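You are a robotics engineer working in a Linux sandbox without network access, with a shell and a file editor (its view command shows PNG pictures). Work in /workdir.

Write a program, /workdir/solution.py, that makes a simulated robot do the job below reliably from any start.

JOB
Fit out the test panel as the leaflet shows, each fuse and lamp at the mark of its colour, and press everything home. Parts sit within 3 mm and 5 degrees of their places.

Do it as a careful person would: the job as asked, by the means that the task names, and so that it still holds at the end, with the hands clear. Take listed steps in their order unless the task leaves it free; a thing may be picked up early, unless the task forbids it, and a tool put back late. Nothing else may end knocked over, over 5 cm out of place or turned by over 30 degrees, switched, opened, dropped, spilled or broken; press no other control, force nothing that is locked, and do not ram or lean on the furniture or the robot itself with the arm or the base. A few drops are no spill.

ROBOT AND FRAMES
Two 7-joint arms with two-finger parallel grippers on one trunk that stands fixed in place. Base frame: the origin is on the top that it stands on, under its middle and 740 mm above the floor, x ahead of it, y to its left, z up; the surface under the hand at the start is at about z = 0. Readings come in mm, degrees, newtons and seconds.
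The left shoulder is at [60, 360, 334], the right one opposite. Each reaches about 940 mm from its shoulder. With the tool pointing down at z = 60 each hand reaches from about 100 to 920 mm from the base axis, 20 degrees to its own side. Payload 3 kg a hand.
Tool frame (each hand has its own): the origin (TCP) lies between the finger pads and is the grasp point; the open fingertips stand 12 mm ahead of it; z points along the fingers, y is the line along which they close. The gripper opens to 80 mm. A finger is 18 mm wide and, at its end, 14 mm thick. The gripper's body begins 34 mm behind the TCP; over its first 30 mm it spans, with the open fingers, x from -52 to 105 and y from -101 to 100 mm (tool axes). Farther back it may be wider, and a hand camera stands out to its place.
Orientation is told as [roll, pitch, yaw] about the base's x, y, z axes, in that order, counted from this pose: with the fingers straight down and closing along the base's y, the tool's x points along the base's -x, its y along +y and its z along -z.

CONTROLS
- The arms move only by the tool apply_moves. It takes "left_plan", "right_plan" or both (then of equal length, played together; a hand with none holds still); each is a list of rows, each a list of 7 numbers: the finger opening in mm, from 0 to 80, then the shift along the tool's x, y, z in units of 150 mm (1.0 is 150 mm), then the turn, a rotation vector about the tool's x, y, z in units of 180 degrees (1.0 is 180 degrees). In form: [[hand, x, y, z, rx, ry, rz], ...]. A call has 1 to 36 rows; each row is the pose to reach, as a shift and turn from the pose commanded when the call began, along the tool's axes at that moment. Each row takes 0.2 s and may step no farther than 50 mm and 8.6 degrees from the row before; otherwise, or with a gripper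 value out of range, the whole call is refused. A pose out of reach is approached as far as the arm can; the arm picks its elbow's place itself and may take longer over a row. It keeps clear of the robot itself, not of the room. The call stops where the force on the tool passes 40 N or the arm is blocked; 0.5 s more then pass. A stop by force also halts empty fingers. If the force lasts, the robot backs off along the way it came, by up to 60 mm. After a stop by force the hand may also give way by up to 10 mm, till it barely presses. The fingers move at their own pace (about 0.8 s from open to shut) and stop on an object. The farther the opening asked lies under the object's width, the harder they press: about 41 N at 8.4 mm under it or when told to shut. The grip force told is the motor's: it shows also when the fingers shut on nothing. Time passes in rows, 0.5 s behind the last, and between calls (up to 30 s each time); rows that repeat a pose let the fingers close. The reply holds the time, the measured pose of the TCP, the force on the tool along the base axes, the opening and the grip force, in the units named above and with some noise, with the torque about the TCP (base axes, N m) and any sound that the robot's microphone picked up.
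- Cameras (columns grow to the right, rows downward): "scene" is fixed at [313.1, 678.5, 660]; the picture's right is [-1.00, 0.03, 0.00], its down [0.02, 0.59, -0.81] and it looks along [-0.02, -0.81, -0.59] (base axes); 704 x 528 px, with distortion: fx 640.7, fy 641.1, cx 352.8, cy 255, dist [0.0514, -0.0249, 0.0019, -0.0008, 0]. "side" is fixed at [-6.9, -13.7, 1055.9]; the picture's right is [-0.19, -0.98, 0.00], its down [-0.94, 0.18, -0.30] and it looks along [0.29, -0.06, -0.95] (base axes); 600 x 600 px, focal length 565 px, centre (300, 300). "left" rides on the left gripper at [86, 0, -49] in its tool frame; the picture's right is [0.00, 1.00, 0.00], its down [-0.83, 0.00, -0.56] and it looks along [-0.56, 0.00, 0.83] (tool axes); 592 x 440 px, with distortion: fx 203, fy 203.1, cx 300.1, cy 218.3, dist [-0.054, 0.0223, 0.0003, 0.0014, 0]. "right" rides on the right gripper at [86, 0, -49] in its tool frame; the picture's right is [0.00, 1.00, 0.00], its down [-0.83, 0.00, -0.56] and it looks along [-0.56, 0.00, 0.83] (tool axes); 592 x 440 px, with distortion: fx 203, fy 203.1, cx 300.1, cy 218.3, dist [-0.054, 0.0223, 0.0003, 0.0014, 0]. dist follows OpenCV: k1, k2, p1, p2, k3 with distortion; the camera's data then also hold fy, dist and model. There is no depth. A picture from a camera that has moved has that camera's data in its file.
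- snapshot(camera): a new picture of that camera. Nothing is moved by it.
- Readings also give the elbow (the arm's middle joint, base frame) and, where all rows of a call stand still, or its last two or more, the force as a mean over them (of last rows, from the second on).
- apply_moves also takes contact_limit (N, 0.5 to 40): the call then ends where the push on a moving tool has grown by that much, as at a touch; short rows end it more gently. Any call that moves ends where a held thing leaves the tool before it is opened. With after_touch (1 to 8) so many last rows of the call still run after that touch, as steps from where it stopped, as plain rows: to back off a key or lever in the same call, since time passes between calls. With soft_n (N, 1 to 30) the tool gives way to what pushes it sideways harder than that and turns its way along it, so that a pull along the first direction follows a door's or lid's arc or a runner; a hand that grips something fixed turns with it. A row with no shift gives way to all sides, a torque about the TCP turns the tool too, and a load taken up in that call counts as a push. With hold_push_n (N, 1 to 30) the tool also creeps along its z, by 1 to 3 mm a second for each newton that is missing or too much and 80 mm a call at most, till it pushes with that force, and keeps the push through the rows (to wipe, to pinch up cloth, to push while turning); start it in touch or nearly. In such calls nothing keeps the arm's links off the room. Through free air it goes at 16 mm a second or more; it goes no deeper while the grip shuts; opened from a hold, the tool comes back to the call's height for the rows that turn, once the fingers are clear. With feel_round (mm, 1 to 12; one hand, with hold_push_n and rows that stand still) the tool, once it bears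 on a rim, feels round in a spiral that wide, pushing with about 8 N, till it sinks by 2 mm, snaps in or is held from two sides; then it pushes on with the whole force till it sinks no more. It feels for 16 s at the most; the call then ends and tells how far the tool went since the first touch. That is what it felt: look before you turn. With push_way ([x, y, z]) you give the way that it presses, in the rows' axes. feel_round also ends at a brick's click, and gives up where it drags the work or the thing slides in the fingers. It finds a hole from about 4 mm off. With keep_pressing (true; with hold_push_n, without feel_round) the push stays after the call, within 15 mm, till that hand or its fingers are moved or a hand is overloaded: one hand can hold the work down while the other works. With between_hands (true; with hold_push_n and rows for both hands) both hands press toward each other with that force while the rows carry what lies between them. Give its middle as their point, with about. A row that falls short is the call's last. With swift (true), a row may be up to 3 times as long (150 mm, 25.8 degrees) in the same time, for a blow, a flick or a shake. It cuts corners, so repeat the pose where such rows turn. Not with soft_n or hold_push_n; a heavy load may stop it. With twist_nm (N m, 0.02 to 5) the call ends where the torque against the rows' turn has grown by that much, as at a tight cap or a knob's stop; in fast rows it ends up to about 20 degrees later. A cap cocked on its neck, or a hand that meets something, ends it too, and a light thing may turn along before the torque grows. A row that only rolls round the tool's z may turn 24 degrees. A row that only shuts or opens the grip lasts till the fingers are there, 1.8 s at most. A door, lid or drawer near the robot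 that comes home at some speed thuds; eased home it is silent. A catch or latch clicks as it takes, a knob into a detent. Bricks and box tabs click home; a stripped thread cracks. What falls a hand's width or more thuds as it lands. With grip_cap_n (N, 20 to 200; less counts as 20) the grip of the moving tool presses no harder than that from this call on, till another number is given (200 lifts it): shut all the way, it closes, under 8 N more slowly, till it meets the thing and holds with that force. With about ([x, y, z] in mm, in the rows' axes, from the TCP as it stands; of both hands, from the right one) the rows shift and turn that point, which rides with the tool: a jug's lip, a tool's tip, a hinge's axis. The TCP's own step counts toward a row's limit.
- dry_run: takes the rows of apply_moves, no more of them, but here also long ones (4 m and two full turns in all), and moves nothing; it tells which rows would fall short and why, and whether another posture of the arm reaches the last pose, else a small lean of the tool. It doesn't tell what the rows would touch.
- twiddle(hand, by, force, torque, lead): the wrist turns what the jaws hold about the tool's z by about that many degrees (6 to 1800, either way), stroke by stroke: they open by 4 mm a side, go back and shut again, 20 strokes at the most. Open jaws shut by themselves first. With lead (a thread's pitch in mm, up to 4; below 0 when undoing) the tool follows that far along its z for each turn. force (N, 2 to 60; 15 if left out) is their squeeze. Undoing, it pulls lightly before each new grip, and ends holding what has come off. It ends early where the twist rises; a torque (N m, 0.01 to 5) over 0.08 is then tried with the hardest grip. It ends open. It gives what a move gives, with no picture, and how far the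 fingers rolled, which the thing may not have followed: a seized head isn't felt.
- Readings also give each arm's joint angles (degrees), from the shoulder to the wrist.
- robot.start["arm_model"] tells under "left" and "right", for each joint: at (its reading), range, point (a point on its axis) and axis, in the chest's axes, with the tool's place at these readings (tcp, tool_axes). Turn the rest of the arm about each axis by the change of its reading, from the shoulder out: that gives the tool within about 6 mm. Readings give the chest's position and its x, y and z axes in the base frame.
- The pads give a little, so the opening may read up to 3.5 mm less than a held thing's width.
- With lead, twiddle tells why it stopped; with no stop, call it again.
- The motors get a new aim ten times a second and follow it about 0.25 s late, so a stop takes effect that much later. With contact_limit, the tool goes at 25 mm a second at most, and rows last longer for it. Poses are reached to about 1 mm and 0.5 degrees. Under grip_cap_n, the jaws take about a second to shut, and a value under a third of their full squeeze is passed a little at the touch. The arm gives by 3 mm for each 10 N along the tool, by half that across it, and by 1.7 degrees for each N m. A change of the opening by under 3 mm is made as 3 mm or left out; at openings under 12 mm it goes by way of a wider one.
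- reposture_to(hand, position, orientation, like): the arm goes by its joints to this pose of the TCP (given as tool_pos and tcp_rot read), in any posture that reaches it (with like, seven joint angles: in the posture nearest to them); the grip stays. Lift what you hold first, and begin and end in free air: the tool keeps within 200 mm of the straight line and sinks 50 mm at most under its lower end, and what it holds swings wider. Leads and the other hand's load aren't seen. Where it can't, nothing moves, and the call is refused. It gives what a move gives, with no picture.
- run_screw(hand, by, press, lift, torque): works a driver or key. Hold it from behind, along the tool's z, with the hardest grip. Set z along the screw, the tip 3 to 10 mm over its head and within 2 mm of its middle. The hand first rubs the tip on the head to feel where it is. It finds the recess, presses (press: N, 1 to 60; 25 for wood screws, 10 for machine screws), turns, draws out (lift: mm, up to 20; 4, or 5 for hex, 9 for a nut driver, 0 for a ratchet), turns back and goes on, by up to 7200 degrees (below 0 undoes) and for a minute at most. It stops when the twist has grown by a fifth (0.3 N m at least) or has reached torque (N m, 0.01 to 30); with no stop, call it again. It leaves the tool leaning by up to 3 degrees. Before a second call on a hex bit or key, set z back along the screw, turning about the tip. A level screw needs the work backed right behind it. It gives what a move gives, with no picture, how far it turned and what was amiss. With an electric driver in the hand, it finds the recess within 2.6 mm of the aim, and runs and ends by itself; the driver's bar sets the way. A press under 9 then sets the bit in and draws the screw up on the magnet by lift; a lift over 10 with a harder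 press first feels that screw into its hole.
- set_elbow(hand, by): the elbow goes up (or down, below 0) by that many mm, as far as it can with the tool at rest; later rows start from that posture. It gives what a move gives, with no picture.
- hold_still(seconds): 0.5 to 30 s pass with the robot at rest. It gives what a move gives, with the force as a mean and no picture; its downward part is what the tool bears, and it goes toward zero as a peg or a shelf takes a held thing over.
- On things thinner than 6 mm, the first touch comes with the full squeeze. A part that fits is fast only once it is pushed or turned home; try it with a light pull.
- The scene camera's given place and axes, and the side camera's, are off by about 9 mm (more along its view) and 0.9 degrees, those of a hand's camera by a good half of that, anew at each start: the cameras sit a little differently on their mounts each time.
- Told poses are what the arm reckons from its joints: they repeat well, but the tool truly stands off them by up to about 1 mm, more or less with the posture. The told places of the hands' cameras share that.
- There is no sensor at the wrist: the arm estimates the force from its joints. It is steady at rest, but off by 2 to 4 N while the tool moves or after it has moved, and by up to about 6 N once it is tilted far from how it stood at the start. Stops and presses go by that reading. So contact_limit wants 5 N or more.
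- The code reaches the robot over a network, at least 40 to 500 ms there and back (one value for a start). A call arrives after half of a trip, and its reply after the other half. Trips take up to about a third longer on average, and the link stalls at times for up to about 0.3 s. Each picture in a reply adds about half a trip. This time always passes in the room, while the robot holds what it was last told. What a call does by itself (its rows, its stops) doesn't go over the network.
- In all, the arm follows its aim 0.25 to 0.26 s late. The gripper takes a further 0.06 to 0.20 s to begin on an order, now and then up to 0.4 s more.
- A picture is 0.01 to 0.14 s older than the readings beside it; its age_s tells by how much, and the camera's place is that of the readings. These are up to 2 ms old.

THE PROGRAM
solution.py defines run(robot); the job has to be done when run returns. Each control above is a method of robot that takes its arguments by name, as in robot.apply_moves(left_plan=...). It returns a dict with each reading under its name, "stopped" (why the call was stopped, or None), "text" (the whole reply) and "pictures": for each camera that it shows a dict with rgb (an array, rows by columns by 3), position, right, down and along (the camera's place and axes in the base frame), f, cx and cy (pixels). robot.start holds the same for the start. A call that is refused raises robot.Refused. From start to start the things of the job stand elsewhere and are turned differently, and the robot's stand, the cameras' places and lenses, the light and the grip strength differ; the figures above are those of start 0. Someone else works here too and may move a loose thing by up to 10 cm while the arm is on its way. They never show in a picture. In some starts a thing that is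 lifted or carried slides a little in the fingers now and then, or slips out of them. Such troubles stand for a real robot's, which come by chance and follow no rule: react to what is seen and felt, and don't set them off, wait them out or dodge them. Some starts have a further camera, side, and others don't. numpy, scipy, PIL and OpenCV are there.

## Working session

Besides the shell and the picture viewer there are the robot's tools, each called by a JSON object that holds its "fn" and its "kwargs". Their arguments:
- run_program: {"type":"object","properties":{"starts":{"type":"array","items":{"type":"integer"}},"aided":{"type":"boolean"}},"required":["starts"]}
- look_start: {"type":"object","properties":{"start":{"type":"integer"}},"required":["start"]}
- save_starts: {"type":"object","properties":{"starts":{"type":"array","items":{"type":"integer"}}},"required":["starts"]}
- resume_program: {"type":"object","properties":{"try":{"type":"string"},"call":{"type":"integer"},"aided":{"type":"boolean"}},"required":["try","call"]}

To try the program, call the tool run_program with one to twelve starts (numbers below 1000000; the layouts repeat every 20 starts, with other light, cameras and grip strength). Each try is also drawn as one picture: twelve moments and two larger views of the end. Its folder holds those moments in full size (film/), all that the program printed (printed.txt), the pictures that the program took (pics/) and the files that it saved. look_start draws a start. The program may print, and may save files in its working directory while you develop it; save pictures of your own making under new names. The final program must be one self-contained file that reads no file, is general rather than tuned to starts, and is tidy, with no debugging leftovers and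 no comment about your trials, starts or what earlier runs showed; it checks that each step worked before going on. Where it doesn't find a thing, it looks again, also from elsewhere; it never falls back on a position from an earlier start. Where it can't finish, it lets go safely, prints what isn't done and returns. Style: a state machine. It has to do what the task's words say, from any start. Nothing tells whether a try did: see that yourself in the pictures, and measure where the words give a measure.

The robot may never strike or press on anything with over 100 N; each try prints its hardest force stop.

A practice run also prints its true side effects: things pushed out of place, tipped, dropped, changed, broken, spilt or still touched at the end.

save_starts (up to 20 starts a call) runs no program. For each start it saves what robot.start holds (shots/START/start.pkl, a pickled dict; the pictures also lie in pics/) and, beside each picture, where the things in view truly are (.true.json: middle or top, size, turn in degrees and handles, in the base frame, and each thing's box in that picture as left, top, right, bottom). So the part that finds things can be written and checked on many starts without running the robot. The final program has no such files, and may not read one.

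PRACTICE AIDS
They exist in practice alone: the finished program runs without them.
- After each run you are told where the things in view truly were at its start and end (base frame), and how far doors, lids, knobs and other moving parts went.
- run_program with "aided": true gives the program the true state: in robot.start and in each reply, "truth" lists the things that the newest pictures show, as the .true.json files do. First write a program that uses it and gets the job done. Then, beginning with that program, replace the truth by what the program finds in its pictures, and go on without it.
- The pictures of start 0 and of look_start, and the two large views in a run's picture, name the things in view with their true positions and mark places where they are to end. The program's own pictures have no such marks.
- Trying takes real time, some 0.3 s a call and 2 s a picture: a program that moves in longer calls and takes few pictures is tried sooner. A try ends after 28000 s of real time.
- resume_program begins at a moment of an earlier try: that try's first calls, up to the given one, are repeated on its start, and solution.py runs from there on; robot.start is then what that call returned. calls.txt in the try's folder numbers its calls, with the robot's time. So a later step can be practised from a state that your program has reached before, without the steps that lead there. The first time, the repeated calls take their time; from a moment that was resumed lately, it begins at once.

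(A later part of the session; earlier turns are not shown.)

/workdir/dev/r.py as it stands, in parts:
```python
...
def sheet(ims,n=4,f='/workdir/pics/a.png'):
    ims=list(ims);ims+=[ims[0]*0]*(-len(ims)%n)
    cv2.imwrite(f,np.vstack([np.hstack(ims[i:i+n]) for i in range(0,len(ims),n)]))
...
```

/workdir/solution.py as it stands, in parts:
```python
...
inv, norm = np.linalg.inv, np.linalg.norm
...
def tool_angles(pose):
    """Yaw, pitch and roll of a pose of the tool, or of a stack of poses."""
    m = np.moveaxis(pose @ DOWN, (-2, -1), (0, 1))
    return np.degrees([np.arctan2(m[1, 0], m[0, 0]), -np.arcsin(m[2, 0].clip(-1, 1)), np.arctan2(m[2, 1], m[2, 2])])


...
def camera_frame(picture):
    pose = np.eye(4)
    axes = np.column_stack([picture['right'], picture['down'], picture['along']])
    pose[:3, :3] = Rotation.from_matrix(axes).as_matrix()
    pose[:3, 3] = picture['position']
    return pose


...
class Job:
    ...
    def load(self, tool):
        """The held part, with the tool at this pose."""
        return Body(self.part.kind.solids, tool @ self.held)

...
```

{"fn": "run_program", "kwargs": {"starts": [74,75,76,77,78,79,80,81,82,83]}}

```text
start 74: the program ran to its end; ended at 577 s after 390 calls; force stops 0; side effects: none; picture: runs/033_start74/film.png
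truly, at the start (base frame, mm): big can capacitor middle [325.0, -355.0, 47.0], turned -90.0 degrees; small can capacitor middle [325.0, -435.0, 41.0], turned -90.0 degrees; red fuse middle [280.0, 159.0, 24.0], turned -90.0 degrees; yellow fuse middle [280.0, 94.0, 24.0], turned -90.0 degrees; blue fuse middle [280.0, 224.0, 24.0], turned -90.0 degrees; porcelain fuse cover middle [400.0, 225.0, 33.0], turned -90.0 degrees; porcelain fuse cover middle [400.0, 160.0, 33.0], turned -90.0 degrees; porcelain fuse cover middle [400.0, 95.0, 33.0], turned -90.0 degrees; red pilot lamp middle [205.0, 95.0, 31.0], turned -90.0 degrees; yellow pilot lamp middle [205.0, 225.0, 31.0], turned -90.0 degrees; blue pilot lamp middle [205.0, 160.0, 31.0], turned -90.0 degrees; mushroom knob middle [410.0, -395.0, 25.0], turned -90.0 degrees; plug-in relay middle [235.0, -355.0, 40.0], turned -90.0 degrees; plug-in relay middle [235.0, -435.0, 40.0], turned -90.0 degrees; test panel leaflet middle [595.0, -120.0, 133.0], turned -90.0 degrees; test panel middle [280.0, -120.0, 36.0], turned -90.0 degrees
truly, at the end (base frame, mm): big can capacitor middle [338.0, -178.0, 71.0], turned -90.0 degrees; small can capacitor middle [338.0, -242.0, 65.0], turned -90.0 degrees; red fuse middle [241.0, 2.0, 56.0], turned -90.0 degrees; yellow fuse middle [241.0, -56.0, 56.0], turned -90.0 degrees; blue fuse middle [241.0, -114.0, 56.0], turned -90.0 degrees; porcelain fuse cover middle [240.0, 2.0, 57.0], turned -90.0 degrees; porcelain fuse cover middle [240.0, -114.0, 57.0], turned -90.0 degrees; porcelain fuse cover middle [240.0, -56.0, 57.0], turned -90.0 degrees; red pilot lamp middle [338.0, 2.0, 56.0], turned -90.0 degrees; yellow pilot lamp middle [338.0, -56.0, 56.0], turned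 -90.0 degrees; blue pilot lamp middle [338.0, -114.0, 56.0], turned -90.0 degrees; mushroom knob middle [278.0, -210.0, 59.0], turned -90.0 degrees; plug-in relay middle [218.0, -242.0, 65.0], turned -90.0 degrees; plug-in relay middle [218.0, -178.0, 65.0], turned -90.0 degrees; towel middle [123.0, 600.0, 20.0], its own corners [[53.0, 642.0, 1.0], [11.0, 548.0, 16.0], [268.0, 559.0, 1.0], [219.0, 688.0, 1.0]], 28% lying open; test panel middle [280.0, -120.0, 36.0], turned -90.0 degrees
All parts are fitted and pressed home.

start 75: the program ran to its end; ended at 611 s after 403 calls; force stops 0; side effects: none; picture: runs/033_start75/film.png
truly, at the start (base frame, mm): big can capacitor middle [325.0, -355.0, 47.0], turned -90.0 degrees; small can capacitor middle [325.0, -435.0, 41.0], turned -90.0 degrees; red fuse middle [280.0, 159.0, 24.0], turned -90.0 degrees; yellow fuse middle [280.0, 94.0, 24.0], turned -90.0 degrees; blue fuse middle [280.0, 224.0, 24.0], turned -90.0 degrees; porcelain fuse cover middle [400.0, 225.0, 33.0], turned -90.0 degrees; porcelain fuse cover middle [400.0, 160.0, 33.0], turned -90.0 degrees; porcelain fuse cover middle [400.0, 95.0, 33.0], turned -90.0 degrees; red pilot lamp middle [205.0, 95.0, 31.0], turned -90.0 degrees; yellow pilot lamp middle [205.0, 225.0, 31.0], turned -90.0 degrees; blue pilot lamp middle [205.0, 160.0, 31.0], turned -90.0 degrees; mushroom knob middle [410.0, -395.0, 25.0], turned -90.0 degrees; plug-in relay middle [235.0, -355.0, 40.0], turned -90.0 degrees; plug-in relay middle [235.0, -435.0, 40.0], turned -90.0 degrees; test panel leaflet middle [595.0, -120.0, 133.0], turned -90.0 degrees; panel parts board middle [325.0, -120.0, 13.0], turned -90.0 degrees
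truly, at the end (base frame, mm): big can capacitor middle [338.0, -178.0, 71.0], turned -90.0 degrees; small can capacitor middle [338.0, -242.0, 65.0], turned -90.0 degrees; red fuse middle [240.0, 2.0, 56.0], turned -90.0 degrees; yellow fuse middle [241.0, -56.0, 56.0], turned -90.0 degrees; blue fuse middle [241.0, -114.0, 56.0], turned -90.0 degrees; porcelain fuse cover middle [240.0, 2.0, 57.0], turned -90.0 degrees; porcelain fuse cover middle [240.0, -114.0, 57.0], turned -90.0 degrees; porcelain fuse cover middle [240.0, -56.0, 57.0], turned -90.0 degrees; red pilot lamp middle [338.0, 2.0, 56.0], turned -90.0 degrees; yellow pilot lamp middle [338.0, -56.0, 56.0], turned -90.0 degrees; blue pilot lamp middle [338.0, -114.0, 56.0], turned -90.0 degrees; mushroom knob middle [278.0, -210.0, 59.0], turned -90.0 degrees; plug-in relay middle [218.0, -242.0, 65.0], turned -90.0 degrees; plug-in relay middle [218.0, -178.0, 65.0], turned -90.0 degrees; test panel middle [280.0, -120.0, 36.0], turned -90.0 degrees; panel parts board middle [325.0, -120.0, 13.0], turned -90.0 degrees
All parts are fitted and pressed home.

start 76: the program ran to its end; ended at 589 s after 382 calls; force stops 0; side effects: none; picture: runs/033_start76/film.png
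truly, at the start (base frame, mm): big can capacitor middle [325.0, -355.0, 47.0], turned -90.0 degrees; small can capacitor middle [325.0, -435.0, 41.0], turned -90.0 degrees; red fuse middle [280.0, 159.0, 24.0], turned -90.0 degrees; yellow fuse middle [280.0, 94.0, 24.0], turned -90.0 degrees; blue fuse middle [280.0, 224.0, 24.0], turned -90.0 degrees; porcelain fuse cover middle [400.0, 225.0, 33.0], turned -90.0 degrees; porcelain fuse cover middle [400.0, 160.0, 33.0], turned -90.0 degrees; porcelain fuse cover middle [400.0, 95.0, 33.0], turned -90.0 degrees; red pilot lamp middle [205.0, 95.0, 31.0], turned -90.0 degrees; yellow pilot lamp middle [205.0, 225.0, 31.0], turned -90.0 degrees; blue pilot lamp middle [205.0, 160.0, 31.0], turned -90.0 degrees; mushroom knob middle [410.0, -395.0, 25.0], turned -90.0 degrees; plug-in relay middle [235.0, -355.0, 40.0], turned -90.0 degrees; plug-in relay middle [235.0, -435.0, 40.0], turned -90.0 degrees; test panel leaflet middle [595.0, -120.0, 133.0], turned -90.0 degrees; panel parts board middle [325.0, -120.0, 13.0], turned -90.0 degrees
truly, at the end (base frame, mm): big can capacitor middle [338.0, -178.0, 71.0], turned -90.0 degrees; small can capacitor middle [338.0, -243.0, 65.0], turned -90.0 degrees; red fuse middle [241.0, 2.0, 56.0], turned -90.0 degrees; yellow fuse middle [241.0, -56.0, 56.0], turned -90.0 degrees; blue fuse middle [241.0, -114.0, 56.0], turned -90.0 degrees; porcelain fuse cover middle [240.0, 2.0, 57.0], turned -90.0 degrees; porcelain fuse cover middle [240.0, -114.0, 57.0], turned -90.0 degrees; porcelain fuse cover middle [240.0, -56.0, 57.0], turned -90.0 degrees; red pilot lamp middle [338.0, 2.0, 56.0], turned -89.0 degrees; yellow pilot lamp middle [338.0, -56.0, 56.0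], turned -91.0 degrees; blue pilot lamp middle [338.0, -114.0, 56.0], turned -90.0 degrees; mushroom knob middle [278.0, -210.0, 59.0], turned -90.0 degrees; plug-in relay middle [218.0, -242.0, 65.0], turned -90.0 degrees; plug-in relay middle [218.0, -178.0, 65.0], turned -90.0 degrees; test panel middle [280.0, -120.0, 36.0], turned -90.0 degrees; panel parts board middle [325.0, -120.0, 13.0], turned -90.0 degrees
All parts are fitted and pressed home.

start 77: the program ran to its end; ended at 901 s after 637 calls; force stops 0; side effects: none; picture: runs/033_start77/film.png
truly, at the start (base frame, mm): big can capacitor middle [325.0, -355.0, 47.0], turned -90.0 degrees; small can capacitor middle [325.0, -435.0, 41.0], turned -90.0 degrees; red fuse middle [280.0, 159.0, 24.0], turned -90.0 degrees; yellow fuse middle [280.0, 94.0, 24.0], turned -90.0 degrees; blue fuse middle [280.0, 224.0, 24.0], turned -90.0 degrees; porcelain fuse cover middle [400.0, 225.0, 33.0], turned -90.0 degrees; porcelain fuse cover middle [400.0, 160.0, 33.0], turned -90.0 degrees; porcelain fuse cover middle [400.0, 95.0, 33.0], turned -90.0 degrees; red pilot lamp middle [205.0, 95.0, 31.0], turned -90.0 degrees; yellow pilot lamp middle [205.0, 225.0, 31.0], turned -90.0 degrees; blue pilot lamp middle [205.0, 160.0, 31.0], turned -90.0 degrees; mushroom knob middle [410.0, -395.0, 25.0], turned -90.0 degrees; plug-in relay middle [235.0, -355.0, 40.0], turned -90.0 degrees; plug-in relay middle [235.0, -435.0, 40.0], turned -90.0 degrees; test panel leaflet middle [595.0, -120.0, 133.0], turned -90.0 degrees; test panel middle [280.0, -120.0, 36.0], turned -90.0 degrees
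truly, at the end (base frame, mm): big can capacitor middle [337.0, -178.0, 71.0], turned -90.0 degrees; small can capacitor middle [337.0, -243.0, 65.0], turned -90.0 degrees; red fuse middle [240.0, 2.0, 56.0], turned -90.0 degrees; yellow fuse middle [241.0, -56.0, 56.0], turned -90.0 degrees; blue fuse middle [241.0, -114.0, 56.0], turned -90.0 degrees; porcelain fuse cover middle [240.0, -56.0, 57.0], turned -90.0 degrees; porcelain fuse cover middle [240.0, 2.0, 57.0], turned -90.0 degrees; porcelain fuse cover middle [240.0, -114.0, 57.0], turned -90.0 degrees; red pilot lamp middle [338.0, 2.0, 56.0], turned -90.0 degrees; yellow pilot lamp middle [338.0, -56.0, 56.0], turned -89.0 degrees; blue pilot lamp middle [338.0, -114.0, 56.0], turned -66.0 degrees; mushroom knob middle [278.0, -210.0, 59.0], turned -89.0 degrees; plug-in relay middle [218.0, -242.0, 65.0], turned -90.0 degrees; plug-in relay middle [218.0, -178.0, 65.0], turned -90.0 degrees; test panel middle [280.0, -120.0, 36.0], turned -90.0 degrees; panel parts board middle [325.0, -120.0, 13.0], turned -90.0 degrees
All parts are fitted and pressed home.

start 78: the program ran to its end; ended at 580 s after 377 calls; force stops 0; side effects: none; picture: runs/033_start78/film.png
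truly, at the start (base frame, mm): big can capacitor middle [325.0, -355.0, 47.0], turned -90.0 degrees; small can capacitor middle [325.0, -435.0, 41.0], turned -90.0 degrees; red fuse middle [280.0, 159.0, 24.0], turned -90.0 degrees; yellow fuse middle [280.0, 94.0, 24.0], turned -90.0 degrees; blue fuse middle [280.0, 224.0, 24.0], turned -90.0 degrees; porcelain fuse cover middle [400.0, 225.0, 33.0], turned -90.0 degrees; porcelain fuse cover middle [400.0, 160.0, 33.0], turned -90.0 degrees; porcelain fuse cover middle [400.0, 95.0, 33.0], turned -90.0 degrees; red pilot lamp middle [205.0, 95.0, 31.0], turned -90.0 degrees; yellow pilot lamp middle [205.0, 225.0, 31.0], turned -90.0 degrees; blue pilot lamp middle [205.0, 160.0, 31.0], turned -90.0 degrees; mushroom knob middle [410.0, -395.0, 25.0], turned -90.0 degrees; plug-in relay middle [235.0, -355.0, 40.0], turned -90.0 degrees; plug-in relay middle [235.0, -435.0, 40.0], turned -90.0 degrees; test panel leaflet middle [595.0, -120.0, 133.0], turned -90.0 degrees; panel parts board middle [325.0, -120.0, 13.0], turned -90.0 degrees
truly, at the end (base frame, mm): big can capacitor middle [338.0, -178.0, 71.0], turned -90.0 degrees; small can capacitor middle [338.0, -242.0, 65.0], turned -90.0 degrees; red fuse middle [241.0, 2.0, 56.0], turned -90.0 degrees; yellow fuse middle [241.0, -56.0, 56.0], turned -90.0 degrees; blue fuse middle [241.0, -114.0, 56.0], turned -90.0 degrees; porcelain fuse cover middle [240.0, 2.0, 57.0], turned -90.0 degrees; porcelain fuse cover middle [240.0, -114.0, 57.0], turned -90.0 degrees; porcelain fuse cover middle [240.0, -56.0, 57.0], turned -90.0 degrees; red pilot lamp middle [338.0, 2.0, 56.0], turned -90.0 degrees; yellow pilot lamp middle [338.0, -56.0, 56.0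], turned -89.0 degrees; blue pilot lamp middle [338.0, -114.0, 56.0], turned -90.0 degrees; mushroom knob middle [278.0, -210.0, 59.0], turned -89.0 degrees; plug-in relay middle [218.0, -242.0, 65.0], turned -90.0 degrees; plug-in relay middle [218.0, -178.0, 65.0], turned -90.0 degrees; towel middle [123.0, 600.0, 20.0], its own corners [[53.0, 642.0, 1.0], [11.0, 548.0, 16.0], [268.0, 559.0, 1.0], [219.0, 688.0, 1.0]], 28% lying open; test panel middle [280.0, -120.0, 36.0], turned -90.0 degrees
All parts are fitted and pressed home.

start 79: the program ran to its end; ended at 680 s after 406 calls; force stops 0; side effects: none; picture: runs/033_start79/film.png
truly, at the start (base frame, mm): big can capacitor middle [325.0, -355.0, 47.0], turned -90.0 degrees; small can capacitor middle [325.0, -435.0, 41.0], turned -90.0 degrees; red fuse middle [280.0, 159.0, 24.0], turned -90.0 degrees; yellow fuse middle [280.0, 94.0, 24.0], turned -90.0 degrees; blue fuse middle [280.0, 224.0, 24.0], turned -90.0 degrees; porcelain fuse cover middle [400.0, 225.0, 33.0], turned -90.0 degrees; porcelain fuse cover middle [400.0, 160.0, 33.0], turned -90.0 degrees; porcelain fuse cover middle [400.0, 95.0, 33.0], turned -90.0 degrees; red pilot lamp middle [205.0, 95.0, 31.0], turned -90.0 degrees; yellow pilot lamp middle [205.0, 225.0, 31.0], turned -90.0 degrees; blue pilot lamp middle [205.0, 160.0, 31.0], turned -90.0 degrees; mushroom knob middle [410.0, -395.0, 25.0], turned -90.0 degrees; plug-in relay middle [235.0, -355.0, 40.0], turned -90.0 degrees; plug-in relay middle [235.0, -435.0, 40.0], turned -90.0 degrees; test panel leaflet middle [595.0, -120.0, 133.0], turned -90.0 degrees
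truly, at the end (base frame, mm): big can capacitor middle [338.0, -179.0, 71.0], turned -90.0 degrees; small can capacitor middle [338.0, -242.0, 65.0], turned -90.0 degrees; red fuse middle [241.0, 2.0, 56.0], turned -90.0 degrees; yellow fuse middle [241.0, -56.0, 56.0], turned -90.0 degrees; blue fuse middle [241.0, -114.0, 56.0], turned -90.0 degrees; porcelain fuse cover middle [240.0, -56.0, 57.0], turned -90.0 degrees; porcelain fuse cover middle [240.0, -114.0, 57.0], turned -90.0 degrees; porcelain fuse cover middle [240.0, 2.0, 57.0], turned -90.0 degrees; red pilot lamp middle [338.0, 2.0, 56.0], turned -90.0 degrees; yellow pilot lamp middle [338.0, -56.0, 56.0], turned -90.0 degrees; blue pilot lamp middle [338.0, -114.0, 56.0], turned -91.0 degrees; mushroom knob middle [278.0, -210.0, 59.0], turned -90.0 degrees; plug-in relay middle [218.0, -242.0, 65.0], turned -90.0 degrees; plug-in relay middle [218.0, -178.0, 65.0], turned -90.0 degrees; test panel middle [280.0, -120.0, 36.0], turned -90.0 degrees; panel parts board middle [325.0, -120.0, 13.0], turned -90.0 degrees
All parts are fitted and pressed home.

start 80: the program ran to its end; ended at 662 s after 384 calls; force stops 0; side effects: none; picture: runs/033_start80/film.png
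truly, at the start (base frame, mm): big can capacitor middle [325.0, -355.0, 47.0], turned -90.0 degrees; small can capacitor middle [325.0, -435.0, 41.0], turned -90.0 degrees; red fuse middle [280.0, 159.0, 24.0], turned -90.0 degrees; yellow fuse middle [280.0, 94.0, 24.0], turned -90.0 degrees; blue fuse middle [280.0, 224.0, 24.0], turned -90.0 degrees; porcelain fuse cover middle [400.0, 225.0, 33.0], turned -90.0 degrees; porcelain fuse cover middle [400.0, 160.0, 33.0], turned -90.0 degrees; porcelain fuse cover middle [400.0, 95.0, 33.0], turned -90.0 degrees; red pilot lamp middle [205.0, 95.0, 31.0], turned -90.0 degrees; yellow pilot lamp middle [205.0, 225.0, 31.0], turned -90.0 degrees; blue pilot lamp middle [205.0, 160.0, 31.0], turned -90.0 degrees; mushroom knob middle [410.0, -395.0, 25.0], turned -90.0 degrees; plug-in relay middle [235.0, -355.0, 40.0], turned -90.0 degrees; plug-in relay middle [235.0, -435.0, 40.0], turned -90.0 degrees; test panel leaflet middle [599.0, -98.0, 133.0], turned -91.0 degrees; panel parts board middle [325.0, -120.0, 13.0], turned -90.0 degrees
truly, at the end (base frame, mm): big can capacitor middle [338.0, -179.0, 71.0], turned -91.0 degrees; small can capacitor middle [338.0, -243.0, 65.0], turned -90.0 degrees; red fuse middle [241.0, 2.0, 56.0], turned -90.0 degrees; yellow fuse middle [241.0, -56.0, 56.0], turned -90.0 degrees; blue fuse middle [241.0, -114.0, 56.0], turned -90.0 degrees; porcelain fuse cover middle [240.0, 2.0, 57.0], turned -90.0 degrees; porcelain fuse cover middle [240.0, -114.0, 57.0], turned -90.0 degrees; porcelain fuse cover middle [240.0, -56.0, 57.0], turned -90.0 degrees; red pilot lamp middle [338.0, 2.0, 56.0], turned -90.0 degrees; yellow pilot lamp middle [338.0, -56.0, 56.0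], turned -91.0 degrees; blue pilot lamp middle [338.0, -114.0, 56.0], turned -90.0 degrees; mushroom knob middle [278.0, -210.0, 59.0], turned -90.0 degrees; plug-in relay middle [218.0, -242.0, 65.0], turned -90.0 degrees; plug-in relay middle [218.0, -178.0, 65.0], turned -90.0 degrees; test panel middle [280.0, -120.0, 36.0], turned -90.0 degrees; panel parts board middle [325.0, -120.0, 13.0], turned -90.0 degrees
All parts are fitted and pressed home.

start 81: the program ran to its end; ended at 544 s after 392 calls; force stops 0; side effects: none; picture: runs/033_start81/film.png
truly, at the start (base frame, mm): big can capacitor middle [325.0, -355.0, 47.0], turned -90.0 degrees; small can capacitor middle [325.0, -435.0, 41.0], turned -90.0 degrees; red fuse middle [280.0, 159.0, 24.0], turned -90.0 degrees; yellow fuse middle [280.0, 94.0, 24.0], turned -90.0 degrees; blue fuse middle [280.0, 224.0, 24.0], turned -90.0 degrees; porcelain fuse cover middle [400.0, 225.0, 33.0], turned -90.0 degrees; porcelain fuse cover middle [400.0, 160.0, 33.0], turned -90.0 degrees; porcelain fuse cover middle [400.0, 95.0, 33.0], turned -90.0 degrees; red pilot lamp middle [205.0, 95.0, 31.0], turned -90.0 degrees; yellow pilot lamp middle [205.0, 225.0, 31.0], turned -90.0 degrees; blue pilot lamp middle [205.0, 160.0, 31.0], turned -90.0 degrees; mushroom knob middle [410.0, -395.0, 25.0], turned -90.0 degrees; plug-in relay middle [235.0, -355.0, 40.0], turned -90.0 degrees; plug-in relay middle [235.0, -435.0, 40.0], turned -90.0 degrees; test panel leaflet middle [595.0, -129.0, 133.0], turned -90.0 degrees; test panel middle [280.0, -120.0, 36.0], turned -90.0 degrees
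truly, at the end (base frame, mm): big can capacitor middle [338.0, -178.0, 71.0], turned -90.0 degrees; small can capacitor middle [338.0, -242.0, 65.0], turned -90.0 degrees; red fuse middle [241.0, 2.0, 56.0], turned -90.0 degrees; yellow fuse middle [241.0, -56.0, 56.0], turned -90.0 degrees; blue fuse middle [241.0, -114.0, 56.0], turned -90.0 degrees; porcelain fuse cover middle [240.0, 2.0, 57.0], turned -90.0 degrees; porcelain fuse cover middle [240.0, -56.0, 57.0], turned -90.0 degrees; porcelain fuse cover middle [240.0, -114.0, 57.0], turned -90.0 degrees; red pilot lamp middle [338.0, 2.0, 56.0], turned -90.0 degrees; yellow pilot lamp middle [338.0, -56.0, 56.0], turned -90.0 degrees; blue pilot lamp middle [338.0, -114.0, 56.0], turned -89.0 degrees; mushroom knob middle [278.0, -210.0, 59.0], turned -90.0 degrees; plug-in relay middle [218.0, -242.0, 65.0], turned -90.0 degrees; plug-in relay middle [218.0, -178.0, 65.0], turned -90.0 degrees; towel middle [123.0, 600.0, 20.0], its own corners [[53.0, 642.0, 1.0], [11.0, 548.0, 16.0], [268.0, 559.0, 1.0], [219.0, 688.0, 1.0]], 28% lying open; test panel middle [280.0, -120.0, 36.0], turned -90.0 degrees
All parts are fitted and pressed home.

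start 82: the program ran to its end; ended at 690 s after 394 calls; force stops 0; side effects: none; picture: runs/033_start82/film.png
truly, at the start (base frame, mm): big can capacitor middle [325.0, -355.0, 47.0], turned -90.0 degrees; small can capacitor middle [325.0, -435.0, 41.0], turned -90.0 degrees; red fuse middle [280.0, 159.0, 24.0], turned -90.0 degrees; yellow fuse middle [280.0, 94.0, 24.0], turned -90.0 degrees; blue fuse middle [280.0, 224.0, 24.0], turned -90.0 degrees; porcelain fuse cover middle [400.0, 225.0, 33.0], turned -90.0 degrees; porcelain fuse cover middle [400.0, 160.0, 33.0], turned -90.0 degrees; porcelain fuse cover middle [400.0, 95.0, 33.0], turned -90.0 degrees; red pilot lamp middle [205.0, 95.0, 31.0], turned -90.0 degrees; yellow pilot lamp middle [205.0, 225.0, 31.0], turned -90.0 degrees; blue pilot lamp middle [205.0, 160.0, 31.0], turned -90.0 degrees; mushroom knob middle [410.0, -395.0, 25.0], turned -90.0 degrees; plug-in relay middle [235.0, -355.0, 40.0], turned -90.0 degrees; plug-in relay middle [235.0, -435.0, 40.0], turned -90.0 degrees; test panel leaflet middle [599.0, -112.0, 133.0], turned -91.0 degrees; test panel middle [280.0, -120.0, 36.0], turned -90.0 degrees
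truly, at the end (base frame, mm): big can capacitor middle [338.0, -178.0, 71.0], turned -90.0 degrees; small can capacitor middle [338.0, -242.0, 65.0], turned -90.0 degrees; red fuse middle [240.0, 2.0, 56.0], turned -90.0 degrees; yellow fuse middle [241.0, -56.0, 56.0], turned -90.0 degrees; blue fuse middle [241.0, -114.0, 56.0], turned -90.0 degrees; porcelain fuse cover middle [240.0, -56.0, 57.0], turned -90.0 degrees; porcelain fuse cover middle [240.0, -114.0, 57.0], turned -90.0 degrees; porcelain fuse cover middle [240.0, 2.0, 57.0], turned -90.0 degrees; red pilot lamp middle [338.0, 2.0, 56.0], turned -90.0 degrees; yellow pilot lamp middle [338.0, -56.0, 56.0], turned -91.0 degrees; blue pilot lamp middle [338.0, -114.0, 56.0], turned -89.0 degrees; mushroom knob middle [278.0, -210.0, 59.0], turned -90.0 degrees; plug-in relay middle [218.0, -242.0, 65.0], turned -90.0 degrees; plug-in relay middle [218.0, -178.0, 65.0], turned -90.0 degrees; towel middle [123.0, 600.0, 20.0], its own corners [[53.0, 643.0, 1.0], [10.0, 548.0, 16.0], [268.0, 559.0, 1.0], [219.0, 689.0, 1.0]], 28% lying open; test panel middle [280.0, -120.0, 36.0], turned -90.0 degrees
All parts are fitted and pressed home.

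start 83: the program ran to its end; ended at 530 s after 378 calls; force stops 0; side effects: none; picture: runs/033_start83/film.png
truly, at the start (base frame, mm): big can capacitor middle [325.0, -355.0, 47.0], turned -90.0 degrees; small can capacitor middle [325.0, -435.0, 41.0], turned -90.0 degrees; red fuse middle [280.0, 159.0, 24.0], turned -90.0 degrees; yellow fuse middle [280.0, 94.0, 24.0], turned -90.0 degrees; blue fuse middle [280.0, 224.0, 24.0], turned -90.0 degrees; porcelain fuse cover middle [400.0, 225.0, 33.0], turned -90.0 degrees; porcelain fuse cover middle [400.0, 160.0, 33.0], turned -90.0 degrees; porcelain fuse cover middle [400.0, 95.0, 33.0], turned -90.0 degrees; red pilot lamp middle [205.0, 95.0, 31.0], turned -90.0 degrees; yellow pilot lamp middle [205.0, 225.0, 31.0], turned -90.0 degrees; blue pilot lamp middle [205.0, 160.0, 31.0], turned -90.0 degrees; mushroom knob middle [410.0, -395.0, 25.0], turned -90.0 degrees; plug-in relay middle [235.0, -355.0, 40.0], turned -90.0 degrees; plug-in relay middle [235.0, -435.0, 40.0], turned -90.0 degrees; test panel leaflet middle [597.0, -8.0, 133.0], turned -91.0 degrees
truly, at the end (base frame, mm): big can capacitor middle [338.0, -178.0, 71.0], turned -90.0 degrees; small can capacitor middle [338.0, -242.0, 65.0], turned -90.0 degrees; red fuse middle [241.0, 2.0, 56.0], turned -90.0 degrees; yellow fuse middle [241.0, -56.0, 56.0], turned -90.0 degrees; blue fuse middle [241.0, -114.0, 56.0], turned -90.0 degrees; porcelain fuse cover middle [240.0, -56.0, 57.0], turned -90.0 degrees; porcelain fuse cover middle [240.0, -114.0, 57.0], turned -90.0 degrees; porcelain fuse cover middle [240.0, 2.0, 57.0], turned -90.0 degrees; red pilot lamp middle [338.0, 2.0, 56.0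], turned -90.0 degrees; yellow pilot lamp middle [338.0, -56.0, 56.0], turned -90.0 degrees; blue pilot lamp middle [338.0, -114.0, 56.0], turned -90.0 degrees; mushroom knob middle [278.0, -210.0, 59.0], turned -89.0 degrees; plug-in relay middle [218.0, -242.0, 65.0], turned -90.0 degrees; plug-in relay middle [218.0, -178.0, 65.0], turned -90.0 degrees; test panel middle [280.0, -120.0, 36.0], turned -90.0 degrees; panel parts board middle [325.0, -120.0, 13.0], turned -90.0 degrees
All parts are fitted and pressed home.
```

View /workdir/runs/033_start77/film.png

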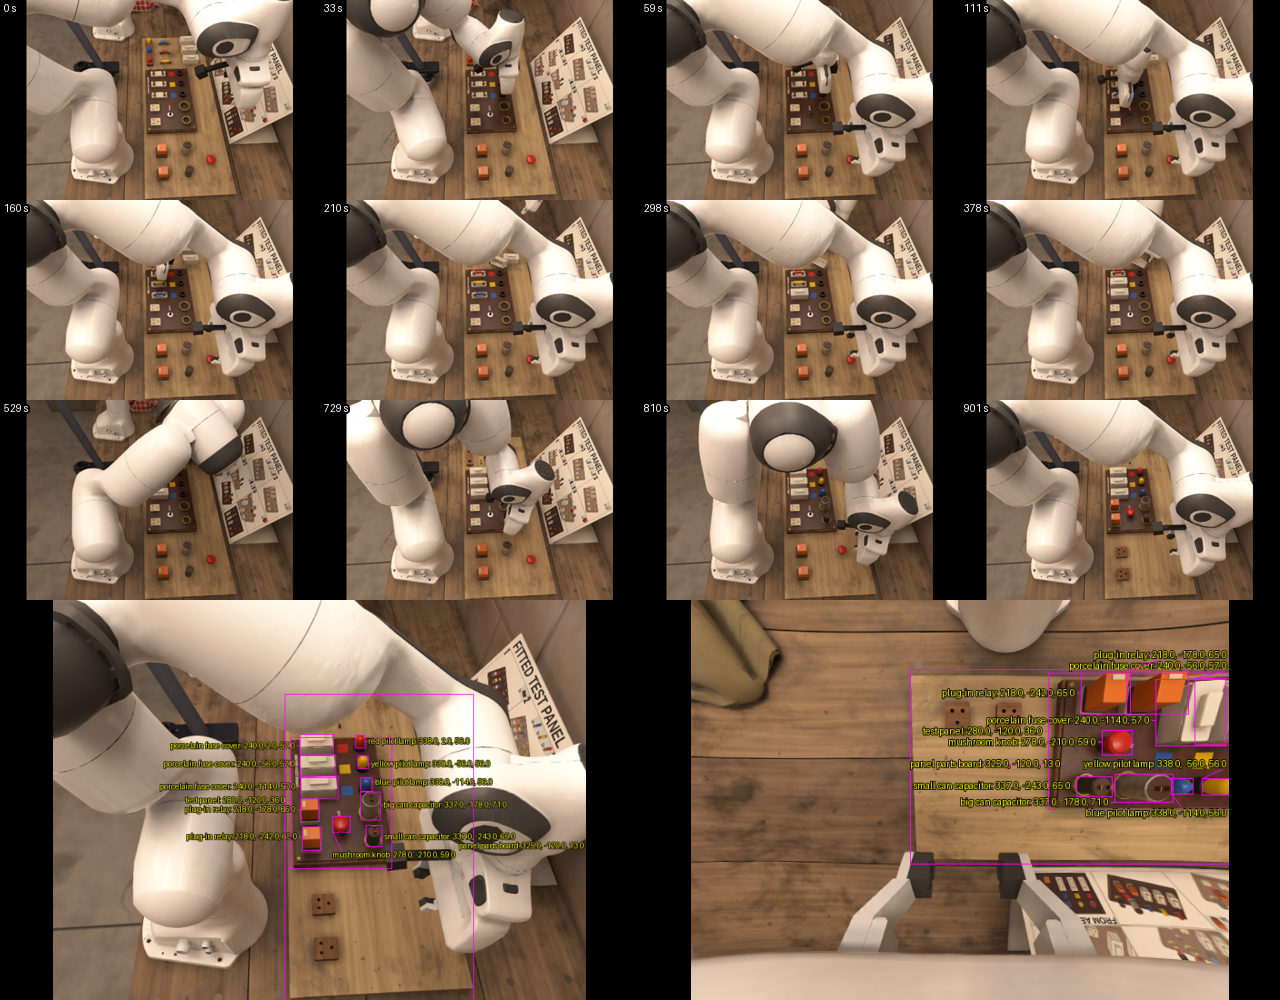

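```bash
cd /workdir; ls runs/033_start77 runs/033_start77/pics | head -20; ls runs/033_start77/pics | wc -l; cat runs/033_start77/printed.txt; for s in 74 75 76 77 78 79 80 81 82 83; do echo $s $(awk '{print $4}' runs/033_start$s/calls.txt | sort | uniq -c | tr '\n' ' '); done; grep -v -E 'apply_moves$|snapshot$|dry_run$' runs/033_start*/calls.txt | head
```

```text
runs/033_start77:
calls.txt
film
film.png
pics
printed.txt
solution.py

runs/033_start77/pics:
000_left.json
000_left.png
000_right.json
000_right.png
000_scene.json
000_scene.png
000_side.json
000_side.png
010_left.json
010_left.png
012_left.json
320
All parts are fitted and pressed home.
74 240 apply_moves 45 dry_run 1 reposture_to 104 snapshot
75 249 apply_moves 45 dry_run 1 reposture_to 108 snapshot
76 237 apply_moves 42 dry_run 1 reposture_to 102 snapshot
77 344 apply_moves 134 dry_run 3 reposture_to 156 snapshot
78 234 apply_moves 42 dry_run 1 reposture_to 100 snapshot
79 250 apply_moves 45 dry_run 1 reposture_to 110 snapshot
80 238 apply_moves 42 dry_run 1 reposture_to 103 snapshot
81 243 apply_moves 42 dry_run 1 reposture_to 106 snapshot
82 245 apply_moves 42 dry_run 1 reposture_to 106 snapshot
83 234 apply_moves 42 dry_run 1 reposture_to 101 snapshot
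runs/033_start74/calls.txt:390 576.6 s reposture_to
runs/033_start75/calls.txt:403 610.6 s reposture_to
runs/033_start76/calls.txt:382 588.7 s reposture_to
runs/033_start77/calls.txt:276 395.3 s reposture_to
runs/033_start77/calls.txt:341 496.0 s reposture_to
runs/033_start77/calls.txt:637 900.9 s reposture_to
runs/033_start78/calls.txt:377 580.2 s reposture_to
runs/033_start79/calls.txt:406 679.9 s reposture_to
runs/033_start80/calls.txt:384 661.5 s reposture_to
runs/033_start81/calls.txt:392 544.4 s reposture_to
```

```bash
cd /workdir; cat > dev/sheet.py <<'EOF'
import sys, glob, os, json
from PIL import Image, ImageDraw
run, a, b, step = sys.argv[1], int(sys.argv[2]), int(sys.argv[3]), int(sys.argv[4])
fs = [f for f in sorted(glob.glob(f'/workdir/runs/{run}/pics/*.png')) if a <= int(os.path.basename(f)[:3]) <= b][::step]
W, H, C = 296, 220, 6
im = Image.new('RGB', (W * C, H * ((len(fs) + C - 1) // C)))
for i, f in enumerate(fs):
    t = Image.open(f).convert('RGB').resize((W, H))
    ImageDraw.Draw(t).text((4, 4), os.path.basename(f)[:-4], fill=(0, 255, 0))
    im.paste(t, (i % C * W, i // C * H))
im.save('/workdir/dev/sheet.png'); print(len(fs))
EOF
ls runs/033_start77/pics/*.png | xargs -n1 basename | tr '\n' ' ' | sed 's/.png//g; s/_left/L/g; s/_right/R/g'; python dev/sheet.py 033_start77 140 290 1
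```

```text
000L 000R 000_scene 000_side 010L 012L 014L 018R 020R 023R 026R 028R 032R 034R 037R 043L 045L 049L 051L 054L 060L 064L 068L 071L 073L 082L 088L 091L 096L 098L 100L 109L 114L 118L 122L 124L 127L 135L 140L 144L 148L 150L 156L 158L 160L 164L 166L 168L 171R 173R 176R 182R 184R 186R 190R 193R 197R 200R 202R 210R 217L 220L 225L 227L 229L 237L 242L 244L 246L 270L 272L 274L 328L 330L 332L 337L 341L 343L 360R 362R 364R 368R 370R 372R 375R 394R 396R 398R 402R 407R 411R 424R 427R 430R 435R 438R 443R 445R 447R 454R 462L 465L 469L 471L 473L 480L 485L 488L 493L 495L 497L 504L 509L 512L 516L 518L 521L 528L 535R 537R 540R 544R 546R 548R 556R 562R 564R 566R 570R 574R 576R 578R 586R 592R 595R 599R 601R 604R 606R 608R 613R 615R 618R 621R 625R 627R 629R 636R 641R 644R 648R 650R 653R 660R 666R 669R 673R 675R 677R 684R 34
```

View /workdir/dev/sheet.png

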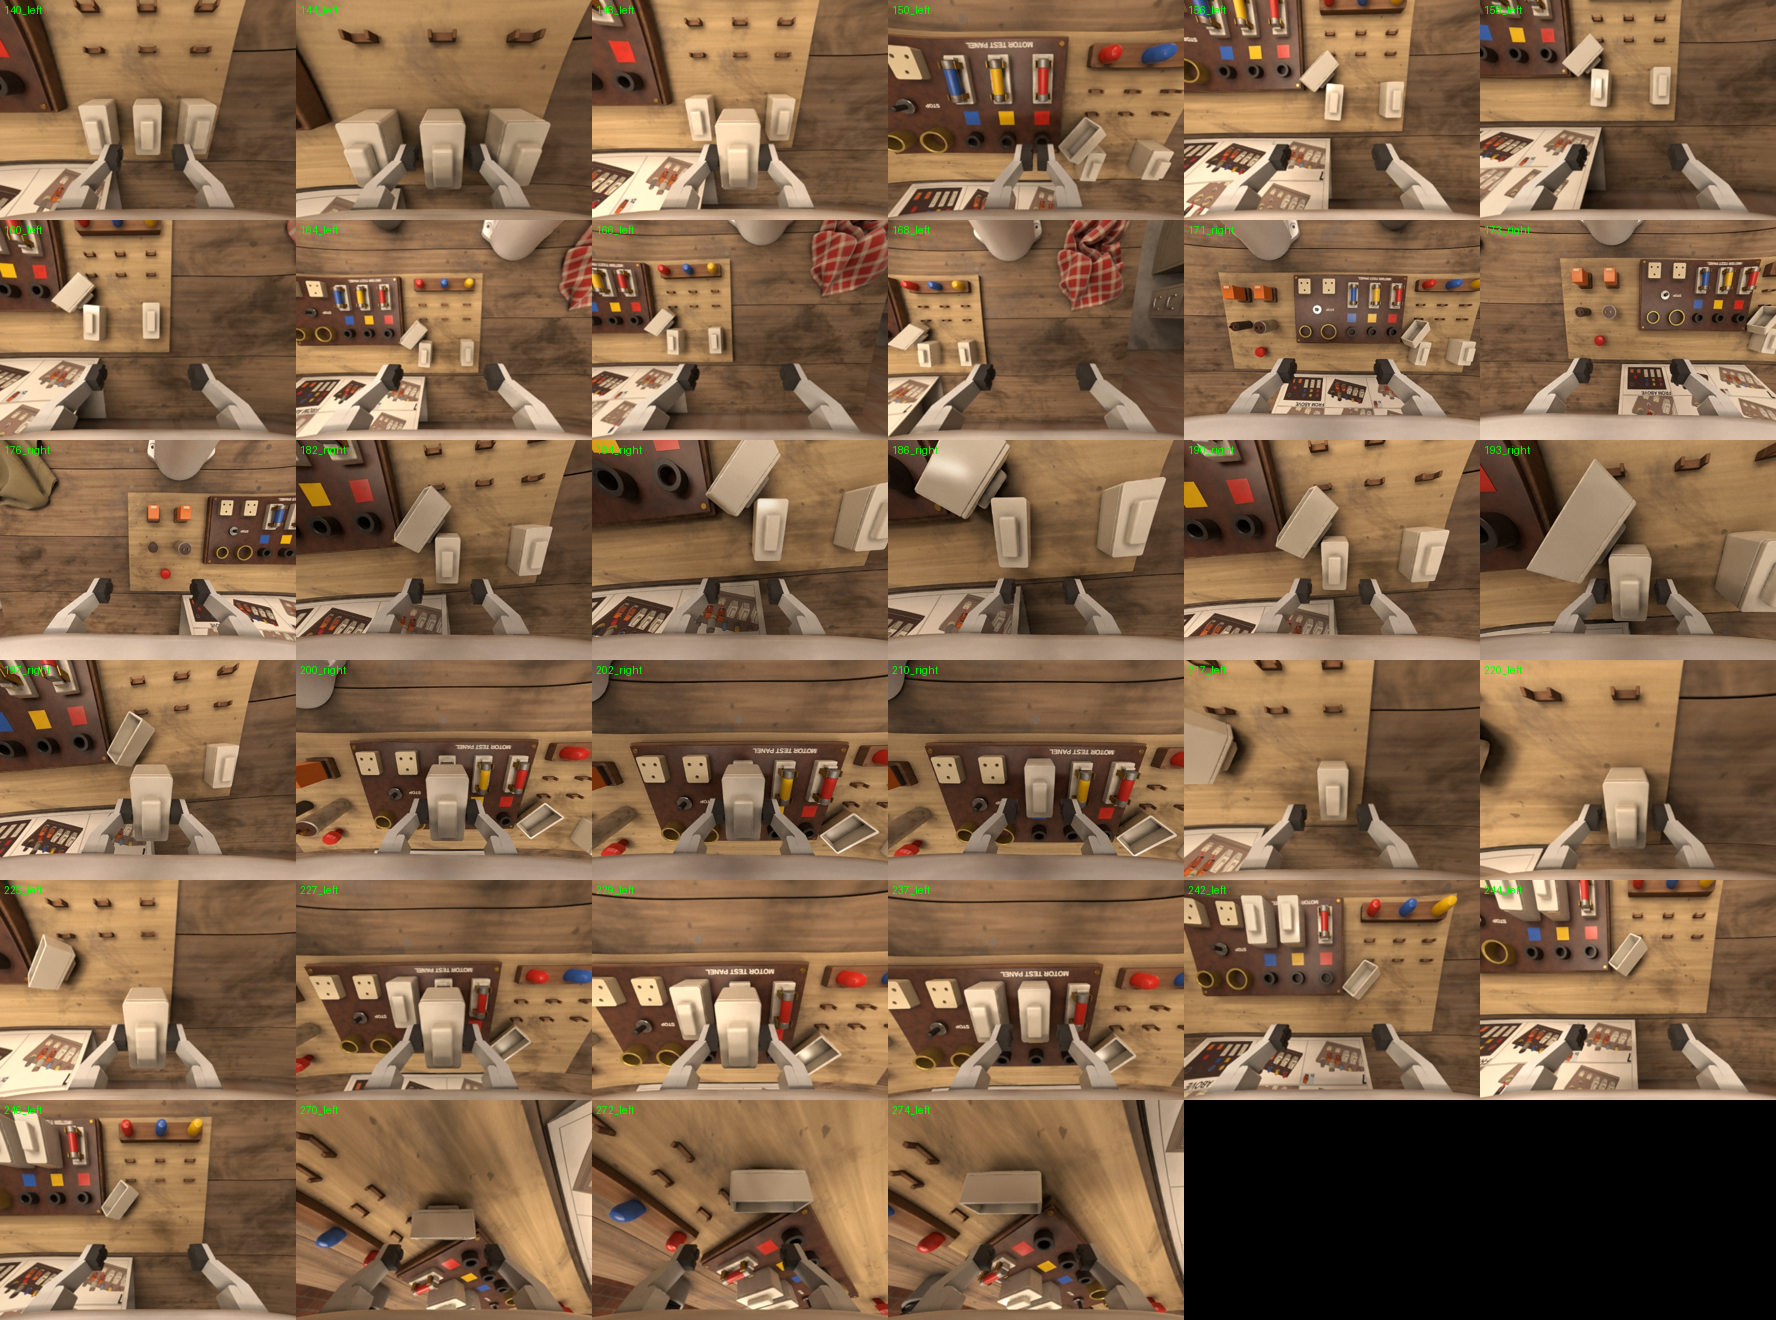

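```bash
cd /workdir; cat > dev/yaws.py <<'EOF'
import sys, glob, os, json, numpy as np
sys.path.insert(0, '/workdir')
import solution as S
run, a, b = sys.argv[1], int(sys.argv[2]), int(sys.argv[3])
seat = np.eye(4); seat[:3, :3] = np.column_stack([[0, 1, 0], [-0.83, 0, -0.56], [-0.56, 0, 0.83]]); seat[:3, 3] = (86, 0, -49)
seat[:3, :3] = S.Rotation.from_matrix(seat[:3, :3]).as_matrix()
for f in sorted(glob.glob(f'/workdir/runs/{run}/pics/*.json')):
    n = os.path.basename(f)
    if a <= int(n[:3]) <= b:
        j = json.load(open(f))
        t = S.camera_frame(j) @ S.inv(seat)
        print(n[:-5], t[:3, 3].round(1), S.tool_angles(t).round(1))
EOF
python dev/yaws.py 033_start77 438 530; python dev/sheet.py 033_start77 328 490 1
```

```text
438_right [ 435.9 -458.9   41.9] [-31.5  14.7  -0.2]
443_right [ 435.5 -458.9  137.6] [-31.5  14.7  -0.2]
445_right [241.2   1.8 138.5] [ 0.7 14.4 -0.1]
447_right [239.9   1.5 100.1] [ 0.2 14.4 -0.2]
454_right [237.    0.8  98.4] [ 1.1 15.2 -0.7]
462_left [206.  160.2  74.9] [-0.5 24.9 -0. ]
465_left [209.1 158.4  44. ] [-0.5 24.9 -0.1]
469_left [208.1 159.5 137.1] [-0.4 24.9 -0.1]
471_left [ 340.2 -114.5  139.2] [-0.2 24.5 -0.3]
473_left [ 341.7 -115.    90.7] [-0.2 24.1 -0.3]
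480_left [ 340.8 -114.3  102.9] [ 0.  24.1  0.1]
485_left [207.3 223.3  98.3] [-0.1 30.  -0.4]
488_left [207.9 223.5  44. ] [ 0.1 29.5  0.1]
493_left [207.9 223.9 127. ] [ 0.1 29.5  0.1]
495_left [341.8 -57.1 126.4] [-0.3 32.2 -0.7]
497_left [342.1 -56.9  87.7] [-0.3 32.2 -0.7]
504_left [339.5 -55.4 101.9] [ 0.5 31.9  0. ]
509_left [206.1  93.5 102.3] [-14.9   9.5  -0.3]
512_left [206.3  92.7  40.5] [-15.    9.7  -0.2]
516_left [206.7  92.7 133.1] [-14.9   9.7  -0.1]
518_left [338.7   1.  132.8] [-15.    9.6  -0.2]
521_left [338.9   0.9  84.8] [-15.    9.7  -0.2]
528_left [339.1   1.2  98.7] [-14.9   9.6  -0.3]
36
```

```bash
cd /workdir; cp solution.py dev/final_033.py; python - <<'EOF'
import glob, os
calls = [l.split() for l in open('runs/033_start77/calls.txt')]
snaps = [c for c in calls if c[3] == 'snapshot']
pics = [os.path.basename(f)[:-4] for f in sorted(glob.glob('runs/033_start77/pics/*.png'))][4:]
print(len(snaps), len(pics))
m = {c[0]: p for c, p in zip(snaps, pics)}
on = False
for c in calls:
    if m.get(c[0]) == '462_left': on = True
    if on: print(*c, m.get(c[0], ''))
    if m.get(c[0]) == '485_left': break
EOF
cat > solution.py <<'EOF'
def run(robot):
    r = robot.snapshot(camera='left')
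    print({k: r[k] for k in ('left_tool_pos', 'left_tcp_rot', 'left_opening', 'left_contact_force')})
    for t in r.get('truth', []):
        if 'blue pilot' in str(t):
            print(t)
EOF
```

```text
156 156
417 621.8 s snapshot 462_left
418 623.0 s apply_moves 
419 625.2 s apply_moves 
420 625.2 s snapshot 465_left
421 626.9 s apply_moves 
422 628.6 s apply_moves 
423 630.0 s apply_moves 
424 630.0 s snapshot 469_left
425 632.8 s apply_moves 
426 632.9 s snapshot 471_left
427 636.0 s apply_moves 
428 636.0 s snapshot 473_left
429 637.4 s apply_moves 
430 639.1 s apply_moves 
431 642.5 s apply_moves 
432 644.2 s apply_moves 
433 645.6 s apply_moves 
434 646.9 s apply_moves 
435 647.0 s snapshot 480_left
436 647.6 s dry_run 
437 647.7 s dry_run 
438 647.7 s dry_run 
439 651.0 s apply_moves 
440 651.0 s snapshot 485_left
```

{"fn": "resume_program", "kwargs": {"try": "033_start77", "call": 428, "aided": true}}

```text
start 77: the program crashed; ended at 636 s after 1 calls; force stops 0; side effects: tp lamp blue is still touched; picture: runs/034_start77/film.png
truly, at the start (base frame, mm): big can capacitor middle [325.0, -355.0, 47.0], turned -90.0 degrees; small can capacitor middle [325.0, -435.0, 41.0], turned -90.0 degrees; red fuse middle [280.0, 159.0, 24.0], turned -90.0 degrees; yellow fuse middle [280.0, 94.0, 24.0], turned -90.0 degrees; blue fuse middle [280.0, 224.0, 24.0], turned -90.0 degrees; porcelain fuse cover middle [400.0, 225.0, 33.0], turned -90.0 degrees; porcelain fuse cover middle [400.0, 160.0, 33.0], turned -90.0 degrees; porcelain fuse cover middle [400.0, 95.0, 33.0], turned -90.0 degrees; red pilot lamp middle [205.0, 95.0, 31.0], turned -90.0 degrees; yellow pilot lamp middle [205.0, 225.0, 31.0], turned -90.0 degrees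; blue pilot lamp middle [205.0, 160.0, 31.0], turned -90.0 degrees; mushroom knob middle [410.0, -395.0, 25.0], turned -90.0 degrees; plug-in relay middle [235.0, -355.0, 40.0], turned -90.0 degrees; plug-in relay middle [235.0, -435.0, 40.0], turned -90.0 degrees; test panel leaflet middle [595.0, -120.0, 133.0], turned -90.0 degrees; test panel middle [280.0, -120.0, 36.0], turned -90.0 degrees
truly, at the end (base frame, mm): big can capacitor middle [325.0, -355.0, 47.0], turned -90.0 degrees; small can capacitor middle [325.0, -435.0, 41.0], turned -90.0 degrees; red fuse middle [240.0, 2.0, 56.0], turned -90.0 degrees; yellow fuse middle [241.0, -56.0, 56.0], turned -90.0 degrees; blue fuse middle [241.0, -114.0, 56.0], turned -90.0 degrees; porcelain fuse cover middle [240.0, -56.0, 57.0], turned -90.0 degrees; porcelain fuse cover middle [240.0, 2.0, 57.0], turned -90.0 degrees; porcelain fuse cover middle [240.0, -114.0, 57.0], turned -90.0 degrees; red pilot lamp middle [205.0, 95.0, 31.0], turned -90.0 degrees; yellow pilot lamp middle [205.0, 225.0, 31.0], turned -90.0 degrees; blue pilot lamp middle [338.0, -114.0, 78.0], turned -90.0 degrees; mushroom knob middle [410.0, -395.0, 25.0], turned -90.0 degrees; plug-in relay middle [235.0, -355.0, 40.0], turned -90.0 degrees; plug-in relay middle [235.0, -435.0, 40.0], turned -90.0 degrees; panel parts board middle [325.0, -120.0, 13.0], turned -90.0 degrees; test panel middle [280.0, -120.0, 36.0], turned -90.0 degrees
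Traceback (most recent call last):
  File "solution.py", line 3, in run
    print({k: r[k] for k in ('left_tool_pos', 'left_tcp_rot', 'left_opening', 'left_contact_force')})
              ~^^^
KeyError: 'left_tool_pos'
```

```bash
cd /workdir; cat > solution.py <<'EOF'
def run(robot):
    print(robot.start['text'])
    for t in robot.snapshot(camera='left').get('truth', []):
        if 'blue pilot' in str(t):
            print(t)
EOF
```

```text
(no output)
```

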